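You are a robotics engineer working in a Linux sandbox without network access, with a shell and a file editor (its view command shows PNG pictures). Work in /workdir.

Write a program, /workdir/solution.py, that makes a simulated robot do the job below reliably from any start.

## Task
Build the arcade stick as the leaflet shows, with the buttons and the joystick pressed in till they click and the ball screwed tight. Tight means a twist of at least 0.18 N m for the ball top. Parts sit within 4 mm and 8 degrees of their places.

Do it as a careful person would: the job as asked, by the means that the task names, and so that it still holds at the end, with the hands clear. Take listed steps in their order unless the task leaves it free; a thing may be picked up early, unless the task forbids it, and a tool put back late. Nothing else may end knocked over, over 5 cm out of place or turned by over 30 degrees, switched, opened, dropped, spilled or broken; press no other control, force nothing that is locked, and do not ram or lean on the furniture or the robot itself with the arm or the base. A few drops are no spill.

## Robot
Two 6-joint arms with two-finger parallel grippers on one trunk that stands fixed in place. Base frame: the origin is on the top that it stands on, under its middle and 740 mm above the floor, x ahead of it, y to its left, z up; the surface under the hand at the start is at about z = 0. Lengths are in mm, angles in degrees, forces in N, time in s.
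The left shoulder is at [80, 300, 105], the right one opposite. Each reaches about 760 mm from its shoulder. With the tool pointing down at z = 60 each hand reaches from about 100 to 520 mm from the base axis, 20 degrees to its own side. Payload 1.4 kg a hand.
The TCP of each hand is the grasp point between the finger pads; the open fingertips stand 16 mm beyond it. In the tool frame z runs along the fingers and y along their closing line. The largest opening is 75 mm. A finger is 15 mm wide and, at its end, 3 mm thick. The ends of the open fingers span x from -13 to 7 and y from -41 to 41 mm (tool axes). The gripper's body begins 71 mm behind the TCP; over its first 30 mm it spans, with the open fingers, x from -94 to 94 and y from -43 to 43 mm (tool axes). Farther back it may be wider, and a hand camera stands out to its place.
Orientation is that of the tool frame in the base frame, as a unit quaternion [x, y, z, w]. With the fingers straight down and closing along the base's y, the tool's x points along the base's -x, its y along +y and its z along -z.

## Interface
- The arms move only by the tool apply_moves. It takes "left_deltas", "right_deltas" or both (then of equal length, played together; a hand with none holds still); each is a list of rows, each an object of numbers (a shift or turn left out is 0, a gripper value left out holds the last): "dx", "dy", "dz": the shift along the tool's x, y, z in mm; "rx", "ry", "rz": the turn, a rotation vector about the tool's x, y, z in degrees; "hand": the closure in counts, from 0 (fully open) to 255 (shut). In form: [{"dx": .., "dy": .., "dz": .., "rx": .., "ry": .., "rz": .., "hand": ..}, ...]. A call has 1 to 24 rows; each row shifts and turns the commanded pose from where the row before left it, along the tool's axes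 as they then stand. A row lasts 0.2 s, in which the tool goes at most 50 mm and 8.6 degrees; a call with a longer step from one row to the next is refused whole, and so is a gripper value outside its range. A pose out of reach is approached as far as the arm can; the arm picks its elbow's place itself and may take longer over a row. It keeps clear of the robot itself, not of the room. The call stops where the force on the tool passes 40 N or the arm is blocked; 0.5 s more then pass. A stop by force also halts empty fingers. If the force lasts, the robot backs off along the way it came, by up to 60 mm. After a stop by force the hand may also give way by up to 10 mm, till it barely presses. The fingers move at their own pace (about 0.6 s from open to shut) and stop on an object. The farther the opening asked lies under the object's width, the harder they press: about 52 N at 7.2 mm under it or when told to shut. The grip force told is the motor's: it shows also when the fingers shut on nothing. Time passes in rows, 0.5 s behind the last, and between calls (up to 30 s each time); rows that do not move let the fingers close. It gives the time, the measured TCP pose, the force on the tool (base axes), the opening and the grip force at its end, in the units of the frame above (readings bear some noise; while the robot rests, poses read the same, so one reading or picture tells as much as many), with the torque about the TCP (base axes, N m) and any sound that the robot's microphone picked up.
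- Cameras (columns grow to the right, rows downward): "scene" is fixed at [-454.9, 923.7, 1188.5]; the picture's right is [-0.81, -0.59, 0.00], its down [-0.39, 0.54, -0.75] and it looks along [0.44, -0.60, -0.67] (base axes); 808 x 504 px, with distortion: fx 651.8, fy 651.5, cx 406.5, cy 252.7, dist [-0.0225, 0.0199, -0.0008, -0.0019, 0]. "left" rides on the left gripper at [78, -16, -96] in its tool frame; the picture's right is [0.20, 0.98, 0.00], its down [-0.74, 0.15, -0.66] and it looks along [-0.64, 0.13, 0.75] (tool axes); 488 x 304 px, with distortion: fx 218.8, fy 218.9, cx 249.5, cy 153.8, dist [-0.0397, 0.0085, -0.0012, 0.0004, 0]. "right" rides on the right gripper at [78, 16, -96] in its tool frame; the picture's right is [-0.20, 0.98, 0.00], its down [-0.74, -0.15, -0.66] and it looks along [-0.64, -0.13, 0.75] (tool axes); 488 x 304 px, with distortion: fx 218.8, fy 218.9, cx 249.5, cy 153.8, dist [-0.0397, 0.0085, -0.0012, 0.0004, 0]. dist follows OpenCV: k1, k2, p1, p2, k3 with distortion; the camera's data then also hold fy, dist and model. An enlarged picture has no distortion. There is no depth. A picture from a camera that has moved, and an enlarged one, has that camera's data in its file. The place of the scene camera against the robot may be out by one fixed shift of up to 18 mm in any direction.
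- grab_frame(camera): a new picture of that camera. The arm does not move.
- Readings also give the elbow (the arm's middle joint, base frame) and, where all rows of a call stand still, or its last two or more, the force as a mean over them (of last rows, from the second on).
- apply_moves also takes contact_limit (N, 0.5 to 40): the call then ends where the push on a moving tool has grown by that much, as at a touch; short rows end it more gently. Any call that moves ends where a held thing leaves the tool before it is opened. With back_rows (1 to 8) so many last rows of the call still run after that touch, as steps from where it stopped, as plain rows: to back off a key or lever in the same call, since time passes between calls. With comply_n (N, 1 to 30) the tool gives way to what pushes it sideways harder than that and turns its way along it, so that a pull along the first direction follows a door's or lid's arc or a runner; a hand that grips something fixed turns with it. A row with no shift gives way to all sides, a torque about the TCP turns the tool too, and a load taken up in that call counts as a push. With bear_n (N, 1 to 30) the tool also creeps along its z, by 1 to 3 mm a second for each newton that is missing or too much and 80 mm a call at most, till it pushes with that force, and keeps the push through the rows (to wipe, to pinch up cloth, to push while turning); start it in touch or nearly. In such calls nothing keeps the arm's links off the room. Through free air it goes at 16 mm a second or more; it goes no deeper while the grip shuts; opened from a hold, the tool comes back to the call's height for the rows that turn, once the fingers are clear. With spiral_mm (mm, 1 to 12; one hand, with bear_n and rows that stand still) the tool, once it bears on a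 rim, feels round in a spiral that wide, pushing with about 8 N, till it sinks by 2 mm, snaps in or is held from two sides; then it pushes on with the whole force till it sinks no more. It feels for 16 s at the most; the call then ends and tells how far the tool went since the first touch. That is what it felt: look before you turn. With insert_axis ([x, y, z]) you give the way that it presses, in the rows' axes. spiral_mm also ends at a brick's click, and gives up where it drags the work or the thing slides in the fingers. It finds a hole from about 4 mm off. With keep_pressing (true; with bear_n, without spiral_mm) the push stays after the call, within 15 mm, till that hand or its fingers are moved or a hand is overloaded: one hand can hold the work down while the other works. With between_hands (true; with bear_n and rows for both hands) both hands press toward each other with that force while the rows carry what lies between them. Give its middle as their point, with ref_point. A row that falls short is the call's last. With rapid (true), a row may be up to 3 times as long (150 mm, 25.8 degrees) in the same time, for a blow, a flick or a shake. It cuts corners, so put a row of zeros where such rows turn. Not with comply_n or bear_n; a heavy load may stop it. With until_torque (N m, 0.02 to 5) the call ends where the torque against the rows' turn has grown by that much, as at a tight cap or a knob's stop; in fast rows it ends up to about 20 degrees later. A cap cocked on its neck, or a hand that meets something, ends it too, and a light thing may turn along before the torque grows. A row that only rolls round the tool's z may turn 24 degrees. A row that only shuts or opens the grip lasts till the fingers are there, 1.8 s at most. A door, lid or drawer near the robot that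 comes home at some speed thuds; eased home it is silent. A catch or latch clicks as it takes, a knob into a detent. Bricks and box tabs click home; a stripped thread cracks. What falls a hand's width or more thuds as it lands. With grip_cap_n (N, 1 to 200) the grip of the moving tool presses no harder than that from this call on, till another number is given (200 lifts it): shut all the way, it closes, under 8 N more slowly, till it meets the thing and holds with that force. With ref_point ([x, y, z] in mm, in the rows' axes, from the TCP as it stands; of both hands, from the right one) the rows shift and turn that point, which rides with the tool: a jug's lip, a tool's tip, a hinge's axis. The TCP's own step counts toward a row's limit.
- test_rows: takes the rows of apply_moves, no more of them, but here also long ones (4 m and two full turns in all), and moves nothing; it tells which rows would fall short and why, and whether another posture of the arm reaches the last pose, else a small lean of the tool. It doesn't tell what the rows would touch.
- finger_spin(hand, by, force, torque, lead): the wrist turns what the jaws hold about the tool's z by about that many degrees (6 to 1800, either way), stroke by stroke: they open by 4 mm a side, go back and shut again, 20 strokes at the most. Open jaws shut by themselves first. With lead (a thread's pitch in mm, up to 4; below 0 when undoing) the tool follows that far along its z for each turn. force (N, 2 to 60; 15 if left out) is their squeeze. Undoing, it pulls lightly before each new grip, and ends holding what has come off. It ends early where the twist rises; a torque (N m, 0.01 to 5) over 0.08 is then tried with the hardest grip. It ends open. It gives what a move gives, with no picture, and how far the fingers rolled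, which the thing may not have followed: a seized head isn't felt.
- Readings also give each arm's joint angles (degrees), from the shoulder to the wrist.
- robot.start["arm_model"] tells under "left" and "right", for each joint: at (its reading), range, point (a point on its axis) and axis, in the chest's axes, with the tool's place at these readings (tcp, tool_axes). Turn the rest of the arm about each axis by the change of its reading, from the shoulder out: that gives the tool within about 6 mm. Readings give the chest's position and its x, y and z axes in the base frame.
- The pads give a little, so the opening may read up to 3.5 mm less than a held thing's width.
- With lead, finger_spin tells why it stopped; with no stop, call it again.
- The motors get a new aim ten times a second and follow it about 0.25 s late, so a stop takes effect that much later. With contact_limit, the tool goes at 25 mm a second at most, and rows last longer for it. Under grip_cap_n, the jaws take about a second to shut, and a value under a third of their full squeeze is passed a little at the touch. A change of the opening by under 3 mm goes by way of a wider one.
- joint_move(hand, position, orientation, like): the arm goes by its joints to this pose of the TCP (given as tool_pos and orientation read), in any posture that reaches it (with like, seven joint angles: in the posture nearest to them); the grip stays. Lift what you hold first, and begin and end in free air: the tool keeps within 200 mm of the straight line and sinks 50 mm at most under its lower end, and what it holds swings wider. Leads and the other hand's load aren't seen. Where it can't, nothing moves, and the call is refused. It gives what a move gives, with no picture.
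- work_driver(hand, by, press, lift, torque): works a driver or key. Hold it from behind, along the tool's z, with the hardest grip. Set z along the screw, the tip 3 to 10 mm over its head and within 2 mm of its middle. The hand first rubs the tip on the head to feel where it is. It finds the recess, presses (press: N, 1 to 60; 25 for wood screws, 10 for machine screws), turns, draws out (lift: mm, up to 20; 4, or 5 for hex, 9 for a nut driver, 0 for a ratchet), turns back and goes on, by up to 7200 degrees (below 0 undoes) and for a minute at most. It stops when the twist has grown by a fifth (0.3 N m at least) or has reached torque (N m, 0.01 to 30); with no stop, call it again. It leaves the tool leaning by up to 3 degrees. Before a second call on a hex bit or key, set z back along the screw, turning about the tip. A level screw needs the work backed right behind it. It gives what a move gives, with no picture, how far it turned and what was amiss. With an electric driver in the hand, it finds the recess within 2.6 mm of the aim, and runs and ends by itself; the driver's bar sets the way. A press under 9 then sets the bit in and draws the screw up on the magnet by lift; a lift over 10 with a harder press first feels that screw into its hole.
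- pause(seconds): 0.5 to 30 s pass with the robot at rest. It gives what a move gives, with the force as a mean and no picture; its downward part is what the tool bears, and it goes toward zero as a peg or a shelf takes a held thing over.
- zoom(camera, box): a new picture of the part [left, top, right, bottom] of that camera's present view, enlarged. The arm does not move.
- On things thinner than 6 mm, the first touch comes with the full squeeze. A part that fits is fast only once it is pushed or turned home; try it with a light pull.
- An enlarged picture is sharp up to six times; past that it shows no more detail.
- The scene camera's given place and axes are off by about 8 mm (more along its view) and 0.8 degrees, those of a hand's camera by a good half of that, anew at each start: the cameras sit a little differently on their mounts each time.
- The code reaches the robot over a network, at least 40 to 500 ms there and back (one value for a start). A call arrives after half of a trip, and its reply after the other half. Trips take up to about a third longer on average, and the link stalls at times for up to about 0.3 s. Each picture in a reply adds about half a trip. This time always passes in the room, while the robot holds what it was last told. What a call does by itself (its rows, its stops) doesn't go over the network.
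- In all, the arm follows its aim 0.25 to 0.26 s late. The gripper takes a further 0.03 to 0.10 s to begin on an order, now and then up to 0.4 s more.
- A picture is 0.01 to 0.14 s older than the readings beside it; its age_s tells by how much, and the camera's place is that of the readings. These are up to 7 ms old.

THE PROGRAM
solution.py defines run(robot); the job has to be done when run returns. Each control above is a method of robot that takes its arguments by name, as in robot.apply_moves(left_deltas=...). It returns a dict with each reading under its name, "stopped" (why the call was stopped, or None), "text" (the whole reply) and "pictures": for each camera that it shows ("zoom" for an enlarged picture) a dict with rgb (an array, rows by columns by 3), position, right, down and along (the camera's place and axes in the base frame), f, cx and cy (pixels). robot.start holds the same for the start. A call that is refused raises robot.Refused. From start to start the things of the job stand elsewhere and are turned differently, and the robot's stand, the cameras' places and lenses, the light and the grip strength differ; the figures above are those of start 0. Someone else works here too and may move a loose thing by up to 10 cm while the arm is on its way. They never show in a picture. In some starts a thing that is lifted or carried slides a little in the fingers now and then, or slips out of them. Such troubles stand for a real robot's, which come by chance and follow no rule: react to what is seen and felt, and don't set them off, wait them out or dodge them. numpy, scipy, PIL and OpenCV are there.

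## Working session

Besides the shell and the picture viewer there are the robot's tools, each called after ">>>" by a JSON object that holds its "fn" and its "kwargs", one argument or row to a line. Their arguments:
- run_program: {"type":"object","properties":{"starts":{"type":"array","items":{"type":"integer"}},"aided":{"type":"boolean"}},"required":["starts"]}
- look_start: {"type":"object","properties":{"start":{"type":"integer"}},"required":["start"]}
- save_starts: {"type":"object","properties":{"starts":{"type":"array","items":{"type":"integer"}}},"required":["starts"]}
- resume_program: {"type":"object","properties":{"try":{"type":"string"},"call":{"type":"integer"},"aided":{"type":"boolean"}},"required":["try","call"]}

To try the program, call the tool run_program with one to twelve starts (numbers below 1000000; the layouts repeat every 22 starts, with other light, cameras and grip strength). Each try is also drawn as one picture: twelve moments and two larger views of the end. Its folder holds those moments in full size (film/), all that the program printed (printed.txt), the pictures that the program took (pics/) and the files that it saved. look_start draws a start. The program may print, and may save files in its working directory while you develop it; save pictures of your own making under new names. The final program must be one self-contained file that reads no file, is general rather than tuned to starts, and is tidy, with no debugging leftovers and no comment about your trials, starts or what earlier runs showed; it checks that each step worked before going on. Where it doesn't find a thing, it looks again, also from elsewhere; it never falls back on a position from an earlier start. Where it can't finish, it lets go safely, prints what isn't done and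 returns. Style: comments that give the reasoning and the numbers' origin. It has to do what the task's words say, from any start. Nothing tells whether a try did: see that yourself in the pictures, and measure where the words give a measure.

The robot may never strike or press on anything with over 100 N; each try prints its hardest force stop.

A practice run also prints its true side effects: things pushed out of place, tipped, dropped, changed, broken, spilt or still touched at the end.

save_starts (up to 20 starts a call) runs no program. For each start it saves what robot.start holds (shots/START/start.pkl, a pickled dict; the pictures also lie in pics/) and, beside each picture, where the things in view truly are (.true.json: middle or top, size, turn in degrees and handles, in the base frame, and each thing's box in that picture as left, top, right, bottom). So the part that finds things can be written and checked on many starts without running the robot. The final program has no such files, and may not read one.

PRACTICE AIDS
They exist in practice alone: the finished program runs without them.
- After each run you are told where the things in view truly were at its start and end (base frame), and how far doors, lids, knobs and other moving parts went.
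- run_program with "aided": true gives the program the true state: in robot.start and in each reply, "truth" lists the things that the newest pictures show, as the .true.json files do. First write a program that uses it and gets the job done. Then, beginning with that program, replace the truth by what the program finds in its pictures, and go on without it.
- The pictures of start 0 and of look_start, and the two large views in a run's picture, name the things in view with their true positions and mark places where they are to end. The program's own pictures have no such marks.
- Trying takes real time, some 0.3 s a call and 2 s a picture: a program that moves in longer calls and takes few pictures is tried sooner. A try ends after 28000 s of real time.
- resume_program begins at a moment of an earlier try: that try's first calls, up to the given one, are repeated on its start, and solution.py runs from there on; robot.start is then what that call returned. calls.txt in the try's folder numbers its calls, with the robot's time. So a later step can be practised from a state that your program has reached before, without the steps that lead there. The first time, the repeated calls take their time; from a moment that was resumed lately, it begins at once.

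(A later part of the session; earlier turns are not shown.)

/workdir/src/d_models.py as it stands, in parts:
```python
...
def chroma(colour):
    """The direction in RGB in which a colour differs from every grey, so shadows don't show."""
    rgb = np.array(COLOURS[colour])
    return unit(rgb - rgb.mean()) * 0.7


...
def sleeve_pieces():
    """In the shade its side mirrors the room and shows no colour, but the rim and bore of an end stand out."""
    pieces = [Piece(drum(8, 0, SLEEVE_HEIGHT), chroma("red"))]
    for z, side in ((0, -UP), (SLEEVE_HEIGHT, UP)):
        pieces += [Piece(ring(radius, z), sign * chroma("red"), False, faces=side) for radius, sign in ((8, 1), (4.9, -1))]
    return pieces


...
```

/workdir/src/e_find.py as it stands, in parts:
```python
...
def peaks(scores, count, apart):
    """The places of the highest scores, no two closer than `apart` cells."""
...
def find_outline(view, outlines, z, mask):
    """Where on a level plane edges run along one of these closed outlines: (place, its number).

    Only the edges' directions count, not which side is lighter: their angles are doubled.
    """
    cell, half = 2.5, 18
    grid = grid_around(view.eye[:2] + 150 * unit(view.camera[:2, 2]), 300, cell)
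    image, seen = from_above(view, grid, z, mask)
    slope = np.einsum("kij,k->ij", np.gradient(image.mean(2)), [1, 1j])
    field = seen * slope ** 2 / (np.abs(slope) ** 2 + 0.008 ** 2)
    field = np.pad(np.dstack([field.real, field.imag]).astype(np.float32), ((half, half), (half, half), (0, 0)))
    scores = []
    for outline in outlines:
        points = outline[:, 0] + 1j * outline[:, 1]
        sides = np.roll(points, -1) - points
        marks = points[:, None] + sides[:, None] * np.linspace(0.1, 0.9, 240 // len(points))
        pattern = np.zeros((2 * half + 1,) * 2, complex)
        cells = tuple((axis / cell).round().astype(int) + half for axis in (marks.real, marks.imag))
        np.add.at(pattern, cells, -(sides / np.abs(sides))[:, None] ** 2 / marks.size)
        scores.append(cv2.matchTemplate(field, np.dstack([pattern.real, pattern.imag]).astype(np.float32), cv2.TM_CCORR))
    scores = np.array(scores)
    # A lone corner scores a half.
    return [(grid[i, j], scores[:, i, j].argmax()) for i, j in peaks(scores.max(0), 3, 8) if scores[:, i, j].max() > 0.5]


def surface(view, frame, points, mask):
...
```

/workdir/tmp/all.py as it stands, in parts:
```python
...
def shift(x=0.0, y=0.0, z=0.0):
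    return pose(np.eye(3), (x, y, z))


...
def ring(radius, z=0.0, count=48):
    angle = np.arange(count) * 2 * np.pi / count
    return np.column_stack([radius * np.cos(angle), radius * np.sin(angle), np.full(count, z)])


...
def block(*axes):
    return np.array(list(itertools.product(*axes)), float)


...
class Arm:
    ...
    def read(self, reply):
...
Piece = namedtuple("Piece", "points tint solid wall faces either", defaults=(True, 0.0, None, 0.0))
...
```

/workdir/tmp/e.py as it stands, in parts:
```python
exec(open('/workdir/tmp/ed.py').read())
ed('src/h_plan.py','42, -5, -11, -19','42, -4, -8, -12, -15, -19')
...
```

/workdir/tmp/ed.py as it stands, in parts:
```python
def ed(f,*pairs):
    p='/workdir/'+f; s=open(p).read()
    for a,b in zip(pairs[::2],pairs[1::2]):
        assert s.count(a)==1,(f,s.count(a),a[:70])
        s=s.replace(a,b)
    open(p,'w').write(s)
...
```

```bash
cd /workdir && sed -n 2030,2440p solution.py
```

```text
# and as much again is margin.
TIGHT = 0.38
# Where a blocked part is tried next, from the place that the picture gives.
DITHER = np.array([(0, 0, 0), (0, 0, 0), (1.3, 0, 0), (-0.7, 1.2, 0), (-0.7, -1.2, 0)])
# The parts on the shaft pass only within about 1 mm of the right spot, which is looked for among these.
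NEARBY, PICTURE_ERROR = block(*[np.arange(-3.5, 3.6, 0.25)] * 2, (0,)), 1.3


class Job(Scout):
    intent = None   # the tool's pose that the present step works toward

    def build(self):
        """Goes through the leaflet's steps; returns the seats that are not done."""
        try:
            self.calibrate()
            for seat in SEATS:
                self.persist(seat)
                self.bench.done += 1
        except Setback as setback:
            print(f"Giving up: {setback}.")
        self.withdraw()
        return SEATS[self.bench.done:]

    def persist(self, seat):
        for setbacks in range(8):
            try:
                if setbacks:
                    self.recover(seat, setbacks)
                if seat not in SEATS[:self.bench.filled]:
                    if not self.load:
                        self.fetch(seat)
                    self.insert(seat)
                return self.fasten(seat)
            except Setback as setback:
                print(f"The {seat.kind.name}: {setback}.")
                if self.intent is not None:
                    self.bench.shunned.append((self.arm, self.intent))
                self.intent = None
        raise Setback(f"the {seat.kind.name} could not be fitted")

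    def holds(self, kind):
        """The pads give by up to 3.5 mm, and a button is 4 mm thinner beside its flange."""
        return max(3, kind.width - 7.5) < self.arm.opening < kind.width + 3

    def let_go(self, rise):
        self.load = None
        self.lift(rise, min(self.arm.opening + 10, FULL_OPENING), 2)

    def recover(self, seat, setbacks):
        """Gets the hand into free air, and what is known back in line with what is there."""
        arm, bench = self.arm, self.bench
        if self.load and not self.holds(self.load.kind):
            bench.lose(self.load.kind, place_of(arm.tool), 110)
            # Lost over its seat, it may have fallen in; the check of the seat will tell.
            bench.filled += int(apart(place_of(arm.tool), carry(bench.case, [seat.place])[0]) < 20)
            self.load = None
        rise = np.clip(150 - arm.tool[2, 3], 0, 50)   # at 150 the hand and its load are above everything
        if self.load:
            self.lift(rise)
        else:
            self.let_go(min(rise, 30))
        if not bench.case_known:
            self.find_case_again()
        if self.load and setbacks % 2 == 0:
            self.put_down(seat)

    def withdraw(self):
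        """Sets down what is still held and takes both hands away from the work."""
        try:
            if self.load and self.holds(self.load.kind):
                self.put_down(SEATS[self.bench.filled])
            self.let_go(20)
            headings = np.array([0, -20, 20, 40, 60])[:, None] * np.eye(6)[0] * DEGREE
            self.use(self.arms[1])
            options = parked(self.arm) + headings
            room = clearance(self.arm, options, self.bench.solids(self.arm), hand_spheres(FULL_OPENING))
            self.travel(options[room.argmax()])
        except Setback as setback:
            print(f"The hands could not be taken away: {setback}.")

    # ---- taking a part

    def fetch(self, seat):
        """Takes up a part for this seat, by way of stopovers where no single grip will do."""
        bench, kind = self.bench, seat.kind
        for _ in range(8):
            self.search(bench.complete, bench.looks_due)
            bench.looks_due = 0
            if not self.search(lambda: bench.parts(kind), 8):
                bench.lose(kind, place_of(bench.case), 250)
                if not self.search(lambda: bench.parts(kind), 14):
                    bench.filled += 1   # it may be in its seat after all; the check of the seat will tell
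                    raise Setback("it was not found")
            chosen = plan(bench, self.calibrated, seat)
            if not chosen:
                for part in bench.parts(kind):   # it may have been seen wrongly
                    bench.forget(part)
                break
            self.use(chosen.arm)
            if self.take(chosen.part, chosen.tool):
                if chosen.direct:
                    return
                self.put_down(seat)
        raise Setback("no grip brings it to its seat")

    def aim_grip(self, known, tool):
        """Looks closely at a part: the part, its pose as seen from here and the grip on it; None if it isn't as known."""
        bench, kind, middle, was = self.bench, known.kind, known.middle, known.frame
        self.survey()
        view = self.look(middle)
        bench.take_in(view)
        for part in bench.parts(kind):
            along = part.frame[:3, 2] @ was[:3, 2]
            if length(part.middle - middle) < 12 and (abs(along) if kind is SLEEVE else along) > 0.94:
                # Far out the arm's height is in doubt by some mm, so the part's apparent size has a say too.
                found = fit(view, part.frame, glossy(kind), [3, 3, 2.5] + [0.5 * DEGREE] * 3, 2,
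                            shift(*part.middle), bench.hiding(view, part))
                if found.support < LEAST_SUPPORT:
                    raise Setback("it does not show from there")
                seen = middle_of(kind, found.pose)
                turned = wrap(yaw_of(part.frame) - yaw_of(was), np.pi) * (abs(was[2, 2]) < 0.5)
                return part, shift(*(seen - part.middle)) @ part.frame, upright(*seen, turned) @ shift(*-middle) @ tool
        return None

    def take(self, known, tool):
        """Takes up a part with this grip, unless it turns out not to be as known; tells which."""
        arm, bench, kind = self.arm, self.bench, known.kind
        self.intent = tool
        # A leaning hand looks from farther back along its fingers, so that the part stays in the picture.
        self.hover(shift(*-45 * level(tool[:3, 2])) @ tool, max(100 - tool[2, 3], 55), kind.width + JAW_ROOM)
        aimed = self.aim_grip(known, tool)
        if not aimed or not arm.solve(aimed[2])[1] or bench.askew(aimed[0], aimed[2]) > 24 * DEGREE:
            bench.shunned += [(arm, tool)] * (not aimed)   # if it only shows badly from here, another view will help
            return False
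        part, frame, tool = aimed
        # At speed the wrist trails the elbow by some mm, so the hand halts above the part and goes on slowly.
        way = np.vstack([arm.solve(tool)[0], climb(arm, tool, tool[2, 3] + 25)])[::-1]
        arm.follow(way[:1], 14.0)
        arm.follow(way, 5.0)
        if length(arm.force) > 9 and length(place_of(arm.tool - tool)) > 4:
            raise Setback("the hand has met something on its way down")
        arm.trim(np.zeros(3), place_of(tool), across=1.5, tries=3)
        if length(place_of(arm.tool - tool)) > 5:
            raise Setback("the hand does not get to it")
        if kind is WASHER and not part.on_stand:
            arm.sink(TIP, tip_height(arm.tool) - frame[2, 3] + 3)   # it lies flat, so the fingertips touch down
        held = inverse(arm.tool) @ frame
        arm.fingers(0, 6, grip_cap_n=WASHER_GRIP if kind is WASHER else GRIP)
        if not self.holds(kind):
            raise Setback(f"the fingers closed to {arm.opening} mm")
        bench.loose.remove(part)
        self.load, self.intent = Load(kind, shift(y=-middle_of(kind, held)[1]) @ held), None
        return True

    def see_load(self, view, off):
        kind, held = self.load
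        found = sight_load(view, kind, held, off)
        if not self.holds(kind) or found.support < 0.5:
            raise Setback("it does not show between the fingers")
        self.load = Load(kind, inverse(view.tool) @ found.pose)

    def put_down(self, seat):
        """Sets the load down on the table, as upright as the hand can hold it."""
        arm, bench, (kind, held) = self.arm, self.bench, self.load
        tool = self.intent = plan_put_down(bench, self.calibrated, arm, seat, held)
        self.hover(tool, 70)
        self.see_load(self.look(), 4)
        self.see_load(self.look(place_of(arm.tool)), 2)
        outline = carry(tool @ self.load.held, np.vstack([piece.points for piece in kind.pieces]))
        tool = shift(z=-min(outline[:, 2].min(), tip_height(tool) - 1)) @ tool
        arm.go(shift(z=10) @ tool)
        arm.go(shift(z=-1.5) @ tool, 4.0, free=False)
        frame = arm.tool @ self.load.held
        tilt = settle(kind, frame)[0]
        middle = level(middle_of(kind, frame)) + dict(kind.fallen).get(tilt, kind.height / 2) * UP
        yaw = np.arctan2(frame[1, 2], frame[0, 2]) if tilt else yaw_of(frame)
        bench.loose.append(Part(kind, resting(kind, middle, yaw, tilt), SURE))
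        self.intent = None
        self.let_go(40)

    # ---- bringing it into its seat

    def see_case(self, view, off):
        """The case as seen from here, which is what counts for aiming from here."""
        before = self.bench.case
        case = self.bench.sight_case(view, self.cover(view), off)
        if case is None:
            self.bench.case_known = False
            raise Setback("the case does not show")
        if apart(place_of(case), place_of(before)) > 15 or abs(wrap(yaw_of(case) - yaw_of(before))) > 6 * DEGREE:
            raise Setback("the case has been moved")
        return case

    def insert(self, seat):
        arm, bench, kind = self.arm, self.bench, seat.kind
        homes = upright(*seat.place, YAWS)
        costs = seating_costs(bench, arm, seat, bench.case @ homes @ inverse(self.load.held))
        if kind is JOYSTICK:
            costs[np.arange(len(YAWS)) % QUARTER > 0] = np.inf
        if costs.min() == np.inf:
            raise Setback("as it is held, it cannot be brought to its seat")
        home = homes[costs.argmin()]
        self.intent = bench.case @ home @ inverse(self.load.held)
        self.hover(self.intent, seat.entry + 20)
        view = self.look()
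        self.see_load(view, 4)
        case = self.see_case(view, 5)
        self.link.heard = ""

        def offset():
            return untwist(inverse(case @ home) @ arm.tool @ self.load.held)

        for dither in DITHER if seat in SNAP_SEATS else DITHER[:2]:
            if length(offset()[:2]) > 4 or length(offset()[3:5]) > 4 * DEGREE or not 2 < offset()[2] - seat.entry < 9:
                arm.go(case @ home @ shift(z=seat.entry + 5) @ inverse(self.load.held), 8.0)
            view = self.look(place_of(arm.tool @ self.load.held))
            self.see_load(view, 2)
            case = self.see_case(view, 3)
            foot, tool = place_of(self.load.held), case @ home @ inverse(self.load.held)
            rim = carry(case @ home, [dither + seat.rim * UP])[0]
            arm.trim(foot, rim, seat.entry + 3.5 - seat.rim, 0.7, yaw_of(tool) if kind is JOYSTICK else None)
            if seat in SNAP_SEATS:
                # Stopped by a rim, the soft arm presses with about half a newton for each mm that is left.
                arm.sink(foot, offset()[2] - seat.rim + 8.5)
                entered = offset()[2] < seat.rim - 4.5
            else:
                if seat.entry > seat.rim:
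                    arm.sink(foot, offset()[2] - seat.rim - 3)   # over the stud, which leaves 2 mm of play
                entered = offset()[2] < seat.rim + 7.5 and self.tap_in(shift(z=seat.rim) @ tool, rim)
            if length(offset()[:2]) > 8:
                raise Setback("it has slid off beside its seat")
            if entered:
                break
            if offset()[2] < seat.entry + 2:
                arm.sink(foot, offset()[2] - seat.entry - 5)
        else:
            raise Setback("it does not go in")
        if seat.stop < seat.rim - 12:
            arm.go(case @ home @ shift(z=seat.stop) @ inverse(self.load.held), 5.0, free=False)
        bench.filled, self.intent = bench.filled + 1, None
        self.let_go(22 if kind in BUTTON_KINDS else 45 if kind is WASHER else 35)

    def tap_in(self, tool, rim):
        """Taps the load down wherever it is most likely to go past `rim`, till it does; tells whether it has.

        Pressed on, it sticks too fast to be slid about.  Heights are in doubt by up to 4 mm and
        the ball goes on by 4 only, so a first tap beside its hole feels where the stud's top is.
        """
        arm, foot = self.arm, place_of(self.load.held)
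        play, drop, heights = (1.1, 2.5, []) if self.load.kind is BALL else (0.7, 5, [0])
        chances = np.exp(-(length(NEARBY) / PICTURE_ERROR) ** 2 / 2)
        passes = apart(NEARBY[:, None], NEARBY) < play
        for _ in range(14):
            spot = NEARBY[(passes @ chances).argmax()] if heights else np.array([5.5, 0, 0])
            top = max(np.median(heights or -4), -5.5)
            # Near the arm's own column, each mm of sinking tilts the hand by half a degree.
            if length(Arm.difference(tool, arm.tool)[3:5]) > 4.5 * DEGREE:
                arm.poise(shift(z=top) @ tool, foot, max(-top, 0) + 4)
            arm.trim(foot, rim + spot, max(top, 0) + 4, tries=3)
            start, levers = arm.levers(foot)
            # Half a degree is added for the shoulder's friction.
            arm.sink(foot, start[2] - rim[2] - top + drop + 1 + abs(levers[1, 2]) * 0.5 * DEGREE)
            landed = arm.levers(foot)[0] - rim
            touched = start - rim + levers[1] / levers[1, 2] * (top + rim[2] - start[2])
            if apart(landed, touched) < 3.5:   # else it has slid off sideways
                if heights and landed[2] < top - drop:
                    return True
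                heights.append(landed[2])
            for tried in (touched, landed):
                chances[apart(NEARBY, tried) < play] *= 0.4
        return False

    # ---- making it fast

    def check_seat(self, seat):
        """Looks from above whether the part is in its seat; returns the seat's pose as seen from there."""
        bench, kind = self.bench, seat.kind
        top = carry(bench.case, [seat.place])[0] + kind.height * UP
        if apart(place_of(self.arm.tool), top) > 25:
            tools = seat_grips(bench, seat)
            costs = np.array([pose_costs(bench, arm, tools, (seat.stop, 40), kind.width + 7) + LEANING_COSTS[:, None]
                              for arm in self.calibrated])
            number, *best = np.unravel_index(costs.argmin(), costs.shape)
            self.use(self.calibrated[number])
            self.hover(tools[tuple(best)], 50, kind.width + 10)
            self.see_case(self.look(), 5)
        view = self.look(top)
        home = self.see_case(view, 5) @ shift(*seat.place)

        def fitted(rise, pieces):
            return fit(view, home @ shift(z=rise), pieces, [1, 1, 3] + [1 * DEGREE] * 3, 3 * view.sharpness(top))

        hanging = fitted(seat.rim, kind.pieces)
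        # Until it is made fast, the ball stands 6 mm high, a button 2, or more if it has stuck aslant.
        shares = [colour_share(view, kind, home @ shift(z=rise), seated_pieces(seat)) for rise in (1, 6, 12) if kind.colour]
        if hanging.support > 0.7 and hanging.pose[2, 3] - home[2, 3] > 18:
            bench.loose.append(Part(kind, hanging.pose, SURE))
        elif max(shares, default=0) > 0.8 or fitted(1, seated_pieces(seat)).support > (0.7 if shares else 0.55):
            return home
        else:
            bench.lose(kind, top, 110)
        bench.filled -= 1
        raise Setback("it is not in its seat")

    def fasten(self, seat):
        home = self.check_seat(seat)
        if seat is BALL_SEAT:
            self.screw(home)
            self.check_seat(seat)
        elif seat in SNAP_SEATS and "snap" not in self.link.heard:
            self.press_home(seat, home)

    def press_home(self, seat, home):
        """A button is pressed with the shut fingertips, the joystick by its shaft; the catches take 6 to 18 N."""
        arm, is_stick = self.arm, seat is STICK_SEAT
        contact = place_of(home) + (JOYSTICK.grip - JOYSTICK.below + 2 if is_stick else seat.kind.height) * UP
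        rotation = arm.tool[:3, :3]
        arm.go(pose(rotation, contact - rotation @ TIP), 6.0, 25 if is_stick else 0, 3, free=False)
        if is_stick:
            arm.fingers(0, 4, grip_cap_n=FIRM)
        for force in (8, 11, 14, 18, 23, 28):
            # Fingertips that have strayed by more than a cap's radius press on nothing.
            if "snap" not in self.link.heard and length(carry(arm.tool, [TIP])[0] - contact) < 10:
                arm.press(TIP, force)
        arm.aim = None
        self.lift(40, 25, 2) if is_stick else self.lift(15)
        if "snap" not in self.link.heard:
            raise Setback("it has not clicked")

    # ---- the ball

    def sweep(self, arm, frame, held):
        """Postures that turn a held part clockwise about its axis, 5 degrees each, and which of them will do."""
        q, found = arm.solve(frame @ upright(0, 0, 0, -np.arange(72) * 5 * DEGREE) @ inverse(held))
        room = clearance(arm, q, self.bench.solids(arm), hand_spheres(BALL.width + 25))
        return q, found & (arm.range_left(q) > 2 * DEGREE) & (q[:, 2] > 28 * DEGREE) & (room > 2)

    def stroke(self, postures):
        """Turns the ball through these postures, or till it resists.  Returns how many it has passed.

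        The light grip slips at about 0.3 N m, so the stroke cannot strip the thread or turn the case.
        """
        arm = self.arm
        try:
            arm.follow(postures, 38.0, free=False, until_torque=0.15, grip_cap_n=TURNING_GRIP)
        except Setback as stop:
            arm.anchor()
        return np.abs(postures - arm.q).sum(1).argmin()

    def longest_stroke(self, home):
        best = (-np.inf,)
        for arm in self.calibrated:
            # The wrist's dead sector points at the arm's base; the sweep begins there.
            away = np.arctan2(*(place_of(home) - arm.base)[1::-1])
            frame = upright(*place_of(home), away + np.pi)
            for tool, leaning in zip(grips_on(BALL, frame, np.zeros(1))[:, 0], LEANING_COSTS):
                q, good = self.sweep(arm, frame, inverse(tool) @ frame)
                numbers = np.flatnonzero(good)
                run = max(np.split(numbers, np.flatnonzero(np.diff(numbers) > 1) + 1), key=len)
                worth = len(run) - 2 * leaning + 5 * (arm is self.arm)
                if len(run) > 10 and worth > best[0]:
                    best = (worth, arm, q[run], carry(inverse(tool), [place_of(frame) + BALL_MIDDLE * UP])[0])
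        if len(best) == 1:
            raise Setback("no hand can turn it")
        return best[1:]

    def screw(self, home):
        """Turns the ball down stroke by stroke, about six and a half turns, till it is tight."""
        home = home @ shift(z=2.5)   # halfway down the thread
        arm, q, middle = self.longest_stroke(home)
        if arm is not self.arm:
            self.use(arm)
            self.hover(arm.tool_for(q[len(q) // 2]), 50, BALL.width + 25)
            home = self.see_case(self.look(), 5) @ shift(*BALL_SEAT.place) @ shift(z=2.5)
            arm, q, middle = self.longest_stroke(home)
        self.hover(arm.tool_for(q[0]), 35, BALL.width + 25)
        arm.go(arm.tool_for(q[0]))
        turned, resisted = 0, False
        while turned < 9 * 72:
            arm.aim_at(arm.aim)
            arm.trim(middle, place_of(home) + BALL_MIDDLE * UP, across=0.9)
            arm.fingers(0, 4, grip_cap_n=TURNING_GRIP)
            if not self.holds(BALL):
                raise Setback("the fingers have missed it")
            # Tested here, at a stroke's start, the wrist has all its range left for twisting.
            if (resisted or turned > 5.5 * 72) and self.tighten():
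                return self.let_go(40)
            reached = self.stroke(q[np.abs(q - arm.q).sum(1).argmin():])
            turned, resisted = turned + max(reached, 10), np.abs(q[-1] - arm.q).max() > 10 * DEGREE
            arm.follow(q[np.abs(q - arm.q).sum(1).argmin()::-1], 38.0, BALL.width + 25, 2)
        raise Setback("it does not get tight")

    def tighten(self):
        """Twists the ball with a firm grip, a few degrees at a time, till it has borne TIGHT three times running."""
        arm, borne = self.arm, []
        arm.fingers(0, 3, grip_cap_n=FIRM)
        while len(borne) < 20:
            # The pads and the thread creep, so little more than half of what is asked is left to read.
            borne.append(arm.wring(TIGHT * min(2 + 0.2 * len(borne), 2.8)))
            if borne[-1] < TIGHT / 2 or min(([0, 0] + borne)[-3:]) >= TIGHT:
                break
        arm.relax()
        return min(borne[-3:]) >= TIGHT and self.holds(BALL)


def run(robot):
    undone = Job(robot).build()
    print("Not done: " + ", ".join(seat.kind.name for seat in undone) if undone else "The arcade stick is built.")
```

```bash
cd /workdir && cat src/f_clear.py; grep -n "# dev" src/[a-y]_*.py | cut -c1-170; sed -n 934,976p solution.py
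```

```text
# ---------------------------------------------------------------- keeping clear of things

FAR = 2000.0
# A box, grown sideways by `radius` so that it serves as a drum too; `into` leads into its frame.
Solid = namedtuple("Solid", "into half radius")


def solid(frame, xs, ys, zs, radius=0.0):
    bounds = np.array([xs, ys, zs], float)
    return Solid(inverse(frame @ shift(*bounds.mean(1))), np.ptp(bounds, axis=1) / 2, radius)


def post(frame, radius, low, high):
    return solid(frame, (0, 0), (0, 0), (low, high), radius)


def rod(start, end, radius):
    rotation = Rotation.align_vectors([unit(np.subtract(end, start))], [UP])[0].as_matrix()
    return post(pose(rotation, start), radius, -radius, length(np.subtract(end, start)) + radius)


def distance(body, points):
    x, y, z = np.moveaxis(np.abs(points @ body.into[:3, :3].T + body.into[:3, 3]) - body.half, -1, 0)
    side = np.hypot(np.maximum(x, 0), np.maximum(y, 0)) + np.minimum(np.maximum(x, y), 0) - body.radius
    return np.hypot(np.maximum(side, 0), np.maximum(z, 0)) + np.minimum(np.maximum(side, z), 0)


def gap(spheres, solids):
    """The least distance between each stack of spheres (x, y, z, radius) and any solid, up to 60."""
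    least = np.full(spheres.shape[:-2], 60.0)
    if spheres.size:
        low, high = spheres[..., :3].reshape(-1, 3).min(0), spheres[..., :3].reshape(-1, 3).max(0)
        for body in solids:
            if distance(body, (low + high) / 2) < length(high - low) / 2 + 100:
                least = np.minimum(least, (distance(body, spheres[..., :3]) - spheres[..., 3]).min(-1))
    return least


def part_solids(kind, frame):
    if kind is JOYSTICK:
        return [solid(frame, (-27, 27), (-27, 27), (0, PLATE_TOP)), post(frame, 4.5, 0, SHAFT_TOP)]
    if kind in BUTTON_KINDS:
        return [post(frame, kind.radius, 0, 25.7), post(frame, kind.radius - 4.7, 0, kind.height)]
    return [post(frame, kind.radius, 0, kind.height)]


def hand_spheres(opening):
    """Spheres that fill the fingers, the gripper's body and the camera's bracket, in the tool's frame."""
    spheres = [(x, y, -86, 15) for x in (-79, -55, -32, -8) for y in (-28, 0, 28)]
    spheres += [(40, 0, -100, 20), (-44, 0, -125, 30)]
    # Height, back edge and thickness of a finger, from its tip to its root.
    for z, back, thick in ((14.6, -6, 2.7), (8, -12, 4), (0, -19, 5.5), (-10, -28, 7), (-20, -37, 11),
                           (-30, -46, 15), (-42, -66, 20), (-58, -98, 25)):
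        xs = np.linspace(back + thick / 2, 7 - thick / 2, int((7 - back) / max(thick, 6)) + 1)
        spheres += [(x, side * (opening + thick) / 2, z, thick / 2) for x in xs for side in (-1, 1)]
    return np.array(spheres)


def load_spheres(kind, held):
    rims = [ring(kind.radius, z, 12) for z in (0, min(kind.height, 30))]
    return np.pad(carry(held, np.vstack(rims)), ((0, 0), (0, 1)))


def carried(tool, spheres):
    centres = carry(tool, spheres[:, :3])
    return np.concatenate([centres, np.broadcast_to(spheres[:, 3:], centres.shape[:-1] + (1,))], -1)


def limbs(arm, q):
    """The tool's pose, and the arm as rods (start, end, radius): upper arm, forearm, wrist, two motors."""
    tool, axes, points = arm.true_chain(q)
    shoulder, elbow, wrist = (points[..., i, :] for i in (1, 2, 3))
    knuckle, palm = np.moveaxis(carry(tool, [[-44, 0, -166], [-44, 0, -125]]), -2, 0)
    return tool, [(shoulder, elbow, 40), (elbow, wrist, 42), (wrist, knuckle, 38), (knuckle, palm, 32),
                  (knuckle - 45 * axes[..., 4, :], knuckle - 70 * axes[..., 4, :], 38)]


def arm_solids(arm, q):
    """What the other arm has to keep clear of.  The robot's guard stops it some 70 mm from the upper arm."""
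    tool, ((shoulder, elbow, radius), *rods) = limbs(arm, q)
    return [rod(*each) for each in rods] + [
        rod(shoulder + 75 * UP, elbow, radius + 75),
        solid(tool, (-94, 102), (-62, 62), (-125, -40)), solid(tool, (-45, 7), (-50, 50), (-40, 16))]


def arm_bodies(arm, q):
    """The arm as convex bodies, for what it hides in a picture."""
    tool, rods = limbs(arm, q)
    cube = block(*[(-1, 1)] * 3)
    return [np.vstack([start + radius * cube, end + radius * cube]) for start, end, radius in rods] + [
        carry(tool, block((-94, 102), (-62, 62), (-125, 16)))]


def foot_solids(arm):
    """The arm's column, and the plate that it is bolted on."""
    frame = arm.foot @ shift(*arm.base[:2])
    return [post(frame, 50, 0, 145), solid(frame, (-40, 40), (-100, 100), (0, 8))]


def own_room(arm, q):
    """How far the robot's guard against meeting itself is from stopping the arm.

    That guard goes by the joints' readings and by rounded shapes.  These spheres (camera, body,
    fingers) and the foot's were fitted, to 5 mm, to where test_rows reports a meeting.
    """
    tool, _, points = arm.chain(q)
    spheres = carried(tool, np.array([(84, 1.25 * arm.given_mount[1, 3], -139, 25), (-42, 0, -78, 61),
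                                      (0, 42, -62, 19), (0, -42, -62, 19), (3, 29, -2, 12), (3, -29, -2, 12)]))
    foot = shift(*arm.base[:2])
    centres, upper_arm = spheres[..., :3] - points[..., 1:2, :], points[..., 2:3, :] - points[..., 1:2, :]
    share = np.clip((centres * upper_arm).sum(-1) / length(upper_arm) ** 2, 0, 1)[..., None]
    return np.minimum(gap(spheres, [post(foot, 50, 0, 144), solid(foot, (-34, 34), (-103, 103), (0, 64))]),
                      (length(centres - share * upper_arm) - spheres[..., 3]).min(-1) - 42) - 7


def clearance(arm, q, solids, riders):
    """How far the arm and the spheres that ride with its tool stay from the solids, in each posture."""
    tool, rods = limbs(arm, q)
    spheres = []
    for start, end, radius in rods:
        count = 1 + int(np.ceil(length(end - start).max() / 45))
        centres = np.moveaxis(np.linspace(start, end, count), 0, -2)
        spheres.append(np.concatenate([centres, np.full(centres.shape[:-1] + (1,), radius)], -1))
    riders = np.vstack([riders, [*carry(arm.given_mount, [(0, 0, -10)])[0], 24]])   # the camera
    own = own_room(arm, q)   # it has a margin in it, and being stopped by the guard does no harm
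    return np.minimum.reduce([gap(np.concatenate(spheres, -2), solids), np.maximum(own, 0.4 * own),
                              gap(carried(tool, riders), solids + foot_solids(arm))])


def climb(arm, tool, height):
    """Postures straight up from a pose to that height.

    The wrist cannot point down when the hand is high, so the hand leans outward as far as needed;
    beside the arm's own column it also gives way outward.
    """
    outward = unit(level(place_of(tool) - arm.base))
    outs, leans = block((0, 10, 30), np.arange(0, 41, 4) * DEGREE).T
    rises = np.linspace(0, height - tool[2, 3], max(1, int(np.ceil((height - tool[2, 3]) / 15)) + 1))[1:]
    if not len(rises):
        return np.zeros((0, 6))
    places = place_of(tool) + rises[:, None, None] * UP + np.minimum(outs, rises[:, None] / 2)[..., None] * outward
    q, found = arm.solve(pose(turn(leans[:, None] * np.cross(outward, UP)) @ tool[:3, :3], places))
    found &= own_room(arm, q) > min(-2, own_room(arm, arm.solve(tool)[0]) - 2)
    return q[np.arange(len(q)), found.argmax(1)][found.any(1)]


def tucked(arm, q, reach=200.0):
    """A posture with the same heading and roll, and the hand drawn in and up."""
    target = pose(hand_turn(0, 18 * DEGREE), level(arm.base) + [reach, 0, 175])
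    folded = arm.solve(target)[0]
    folded[[0, 5]] = q[[0, 5]]
    return folded


def parked(arm):
    """Where an arm waits: drawn in, and turned away from the other if it has the room."""
    return tucked(arm, np.eye(6)[0] * -22 * DEGREE * arm.room_outside, 170)


def route(arm, goal, solids, riders):
    """The postures of a way to the posture `goal`: up, over and down."""
    start, end = arm.tool, arm.tool_for(goal)
    hang = (riders[:, 2] + riders[:, 3]).max()
    # Whatever else stands on the table is lower than this; where it can, the swing passes above it.
    unknown = [solid(np.eye(4), (-FAR, FAR), (-FAR, FAR), (-FAR, 70))]
    ends = clearance(arm, np.array([arm.q, goal]), solids, riders)
    best = (-np.inf, None)
    for height in (92 + hang, 125 + hang):
        rise = np.vstack([arm.q, climb(arm, start, height)])
        sink = np.vstack([goal, climb(arm, end, height)])[::-1]
        first, last = tucked(arm, rise[-1]), tucked(arm, sink[0])
        for vias in ([], [first], [last], [first, last]):
            corners = [rise[-1], *vias, sink[0]]
            swing = np.vstack([np.linspace(a, b, int(np.abs(b - a).max() / (4 * DEGREE)) + 2)
                               for a, b in zip(corners, corners[1:])])
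            # The way may be as tight as its ends are, and elsewhere should leave 20 mm.
            room = min(clearance(arm, swing, solids, riders).min() + max(0, 20 - ends.min()) / 2,
                       max(gap(carried(arm.tool_for(swing), riders), unknown).min() + 5, 4), 20)
            if room > best[0] + 2:
                best = (room, np.vstack([rise, swing, sink])[1:])
            if best[0] > 18:
                return best[1]
    if best[0] < 3:
        raise Setback(f"the {arm.side} arm has no free way to {place_of(end).round()}")
    return best[1]
src/b_arm.py:272:        if free and short > 10: print("dev: short", round(short, 1), self.force, np.degrees(path[-1] - self.q))  # dev
src/e_find.py:103:    print("dev: leaflet", best * [1, 1, 57.3], round(scores.max(), 2))  # dev
src/g_bench.py:181:                print("dev: case moved", moved * [1, 1, 1, 57, 57, 57], found.support, found.count)  # dev
src/g_bench.py:226:                print("dev: gone", part.kind.name, part.middle, found.support)  # dev
src/i_scout.py:138:            self.note("misfits", str(misfits), len(views), [round(float(found.support), 2) for _, found in self.fingers.values()])  # dev
src/i_scout.py:193:            self.note("search", arm.side, round(gain, 2), len(bench.loose))  # dev
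src/j_job.py:24:                checkpoint(self, "seat")  # dev
src/j_job.py:42:                self.note("SETBACK")  # dev
src/j_job.py:106:            self.note("---", kind.name, chosen.arm.side, round(chosen.cost, 1), chosen.direct, chosen.part.middle, "pitch", round(180 - tilt_of(chosen.to
src/j_job.py:126:                self.note("seen", middle_of(kind, found.pose) - middle, middle_of(kind, found.pose) - part.middle, round(part.sharpness, 1), round(found.
src/j_job.py:142:            self.note("not as known")  # dev
src/j_job.py:159:        self.note("gripped", Arm.difference(tool, arm.tool), arm.opening)  # dev
src/j_job.py:169:        self.note("held", view, found, view.tool @ held)  # dev
src/j_job.py:190:        self.note("put down", place_of(frame), round(tilt_of(frame) / DEGREE))  # dev
src/j_job.py:203:        self.note("case", Arm.difference(before, case))  # dev
src/j_job.py:234:            self.note("seen", offset())  # dev
src/j_job.py:237:            self.note("trimmed", offset())  # dev
src/j_job.py:246:            self.note("sunk", offset())  # dev
src/j_job.py:257:            self.note("lowered", offset())  # dev
src/j_job.py:282:            self.note("tap", np.r_[landed, Arm.difference(tool, arm.tool)[3:]], spot[:2])  # dev
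src/j_job.py:315:        self.note("seated", view, fitted(1, seated_pieces(seat)), home, np.round(shares, 2).tolist(), round(hanging.support, 2))  # dev
src/j_job.py:345:                self.note("pressed", np.r_[carry(arm.tool, [TIP])[0] - contact, 0, 0, 0], force)  # dev
src/j_job.py:368:            self.note("stroke", stop)  # dev
src/j_job.py:412:            self.note("stroke", np.r_[carry(arm.tool, [middle])[0] - place_of(home) - BALL_MIDDLE * UP, 0, 0, 0], reached * 5, turned * 5, arm.torque, ar
src/j_job.py:423:            self.note("wrung", np.round(arm.torque, 2).tolist(), arm.opening, round(arm.q[5] / DEGREE, 1))  # dev
    fits = [fit(view, guess, case_pieces(filled, done), [25] * 3 + [6 * DEGREE] * 3, 8, view.tool, mask)
            for score, guess in guesses[:3] if score > max(90, 0.8 * guesses[0][0])]
    best = max(fits, key=lambda found: found.count * found.support, default=None)
    return best if best and best.support > 0.66 and best.count > 100 else None


def find_fingers(view):
    """The tool's true pose, by the fingers' outline.  The camera may sit 10 mm off its place, and 30 along its view."""
    pieces, mask = hand_pieces(view.opening), np.zeros(view.size[::-1], np.uint8)
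    starts = [shift(*view.camera[:3, :3] @ step) @ view.tool for step in block((-6, 0, 6), (-6, 0, 6), np.arange(-28, 29, 7))]
    reach = view.focal[0] / 25   # 5 mm at the fingertips
    fits = [fit(view, start, pieces, [8] * 3 + [0.5 * DEGREE] * 3, reach, view.tool, mask) for start in starts]
    return max(fits, key=lambda found: found.support)


def find_leaflet(views, masks, case):
    """The leaflet's pose, by the edges of its dark pictures in all these views, or None."""
    marks = []
    for outline in LEAFLET_PICTURES:
        corners = np.insert(np.array(outline, float), 0, 0, 1)
        for corner, side in zip(corners, np.roll(corners, -1, 0) - corners):
            outward = unit(np.cross(side, [1, 0, 0])) * np.sign(np.cross(side, [1, 0, 0]) @ (corner - corners.mean(0)))
            count = int(length(side) / 25) + 1
            marks += [(corner + side * (i + 0.5) / count, outward) for i in range(count)]
    points, normals = np.moveaxis(marks, 1, 0)
    best = np.array([530, case[1, 3], 0])
    # First coarsely, in steps that the gap between a pair of probes bridges, then finely.
    for spans, counts, probe in (((60, 200, 12 * DEGREE), (21, 67, 9), 5.0), ((6, 6, 3 * DEGREE), (9, 9, 9), 2.0)):
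        options = best + block(*[np.linspace(-span, span, count) for span, count in zip(spans, counts)])
        inside, outside = (carry(leaning(*options.T), points + side * probe * normals) for side in (-1, 1))
        contrast, seen = np.zeros((2,) + inside.shape[:2])
        for view, mask in zip(views, masks):
            dark, light = (sample(view.image.min(2), view.pixels(each)) for each in (inside, outside))
            weights = view.shows(inside, mask) * view.sharpness(inside) ** 2
            contrast += weights * np.clip(1 - dark / (light + 0.01), -0.4, 0.4)
            seen += weights
        scores = (contrast / (seen + 0.1)).mean(1)
        best = options[scores.argmax()]
    return leaning(*best) if scores.max() > 0.15 else None


def calibrate(arms, sightings, fingers):
    """Fits the arms' errors, their cameras' mounts and the case's pose to what was seen.
```

```bash
cd /workdir && cp -r src tmp/src_before_final && cat > tmp/e1.py <<'E'
exec(open('/workdir/tmp/ed.py').read())
ed('src/d_models.py',
'''        pieces += [Piece(ring(radius, z), sign * chroma("red"), False, faces=side) for radius, sign in ((8, 1), (4.9, -1))]
''','''        pieces += [Piece(ring(radius, z), sign * chroma("red"), False, faces=side)
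                   for radius, sign in ((8, 1), (4.9, -1))]
''')
ed('src/e_find.py',
'''    starts = [shift(*view.camera[:3, :3] @ step) @ view.tool for step in block((-6, 0, 6), (-6, 0, 6), np.arange(-28, 29, 7))]
''','''    steps = block((-6, 0, 6), (-6, 0, 6), np.arange(-28, 29, 7))
    starts = [shift(*view.camera[:3, :3] @ step) @ view.tool for step in steps]
''',
'''        scores.append(cv2.matchTemplate(field, np.dstack([pattern.real, pattern.imag]).astype(np.float32), cv2.TM_CCORR))
''','''        pattern = np.dstack([pattern.real, pattern.imag]).astype(np.float32)
        scores.append(cv2.matchTemplate(field, pattern, cv2.TM_CCORR))
''',
'''    return [(grid[i, j], scores[:, i, j].argmax()) for i, j in peaks(scores.max(0), 3, 8) if scores[:, i, j].max() > 0.5]
''','''    return [(grid[i, j], scores[:, i, j].argmax())
            for i, j in peaks(scores.max(0), 3, 8) if scores[:, i, j].max() > 0.5]
''')
E
python3 tmp/e1.py; grep -n -B6 -A3 'shown &= (points\[:, 2\] >= CASE_HEIGHT)' src/g_bench.py; grep -n -A6 'How far grips on the washer' src/*.py; grep -n -B3 -A4 'solids = self.bench.solids(arm, max' src/i_scout.py; grep -n -B3 -A3 'note("stroke", stop)' src/j_job.py; cat src/z_dev.py | head -70
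```

```text
122-        pixels = local[..., :2] / np.maximum(local[..., 2:], 1) * view.focal + view.centre
123-        shown = view.within(pixels, 20) & (sample(view.cover(margin=10), np.clip(pixels, -9, 9999)) == 0)
124-        if self.case is not None:
125-            eyes = place_of(cameras)[:, None]
126-            crossing = points + (eyes - points) * (CASE_HEIGHT - points[:, 2:]) / (eyes[..., 2:] - points[:, 2:])
127-            for point in (points, crossing):
128:                shown &= (points[:, 2] >= CASE_HEIGHT) | (np.abs(carry(inverse(self.case), point)[..., :2]) > CASE_HALF).any(-1)
129-        return shown * view.focal[0] / length(local)
130-
131-    def chances(self, arm, q):
src/g_bench.py:254:        """How far grips on the washer are from closing across its stand.  From 26 degrees on they would take it along."""
src/g_bench.py-255-        return np.abs(wrap(yaw_of(tools) - yaw_of(self.stand), np.pi)) if part.on_stand else 0.0
20-
21-    def travel(self, goal, opening=None):
22-        arm = self.arm
23:        solids = self.bench.solids(arm, max(place_of(arm.tool), place_of(arm.tool_for(goal)), key=lambda place: place[0]))
24-        arm.follow(route(arm, goal, solids, self.riders(max(arm.opening, opening or 0))), 32.0, opening)
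25-
26-    def hover(self, tool, rise, opening=None):
27-        """Travels to so high above a pose of the tool."""
365-        try:
366-            arm.follow(postures, 38.0, free=False, until_torque=0.15, grip_cap_n=TURNING_GRIP)
367-        except Setback as stop:
368:            self.note("stroke", stop)  # dev
369-            arm.anchor()
370-        return np.abs(postures - arm.q).sum(1).argmin()
371-


# ================================================================ development only
import base64, io, pickle, sys, time, traceback, zlib
np.set_printoptions(precision=1, suppress=True, linewidth=220)


class Log:
    def __init__(s, robot, start=None):
        s.r = robot; s.start = start or robot.start; s.Refused = robot.Refused; s.calls = []; s.t = 0; s.truth = {}; s.base = 0

    def __getattr__(s, n):
        def f(**k):
            if len(s.calls) > 1050: raise RuntimeError('dev: too many calls')
            try:
                r = getattr(s.r, n)(**k)
            except s.r.Refused as e:
                s.calls.append((n, k, str(e))); raise
            s.t = r.get('time_s', s.t)
            c = dict(r)
            if 'pictures' in c:
                c['pictures'] = {a: dict(p, rgb=cv2.imencode('.png', np.ascontiguousarray(p['rgb']))[1]) for a, p in c['pictures'].items() if n in ('zoom', 'grab_frame')}
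            s.calls.append((n, k, c))
            snd = [l for l in r['text'].split('\n') if not l.startswith(('time_s', 'left_', 'right_', 'chest', 'taken', 'truth')) and 'allow a turn' not in l and 'stops so far' not in l]
            if n not in ('zoom', 'grab_frame') and (snd or r['stopped']):
                print(f'   [{s.base + len(s.calls)}] {n}:', ' | '.join(snd)[:200])
            return r
        return f

    def save(s):
        pickle.dump((s.start, s.calls), open('log.pkl', 'wb'))


def shared(robot):
    g = globals()
    table = {n: g[n] for n in g if isinstance(g[n], type) and g[n].__module__ == Job.__module__}
    table.update({k.name: k for k in KINDS}, robot=robot)
    return table


def dump_state(job, extra=None):
    names = {id(v): k for k, v in shared(job.link.robot).items()}

    class P(pickle.Pickler):
        def persistent_id(s, o):
            return names.get(id(o), 'none' if isinstance(o, View) else None)
    f = io.BytesIO()
    start = {k: v for k, v in job.link.robot.start.items() if k != 'pictures'}
    start['pictures'] = {k: dict(p, rgb=np.zeros_like(p['rgb']) + 128) for k, p in job.link.robot.start['pictures'].items() if k != 'scene'}
    keep = job.link.start; job.link.start = start
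    P(f).dump((start, job, extra, job.link.robot.base + len(job.link.robot.calls)))
    job.link.start = keep
    return zlib.compress(f.getvalue())


def load_state(robot, data):
    table = shared(robot)

    class U(pickle.Unpickler):
        def persistent_load(s, k):
            return table.get(k)
    robot.start, job, extra, robot.base = U(io.BytesIO(zlib.decompress(data))).load()
    return job, extra


def checkpoint(job, name, extra=None):
    n = job.link.robot.base + len(job.link.robot.calls)
    open(f'ck_{n:04d}_{name}.bin', 'wb').write(dump_state(job, extra))
```

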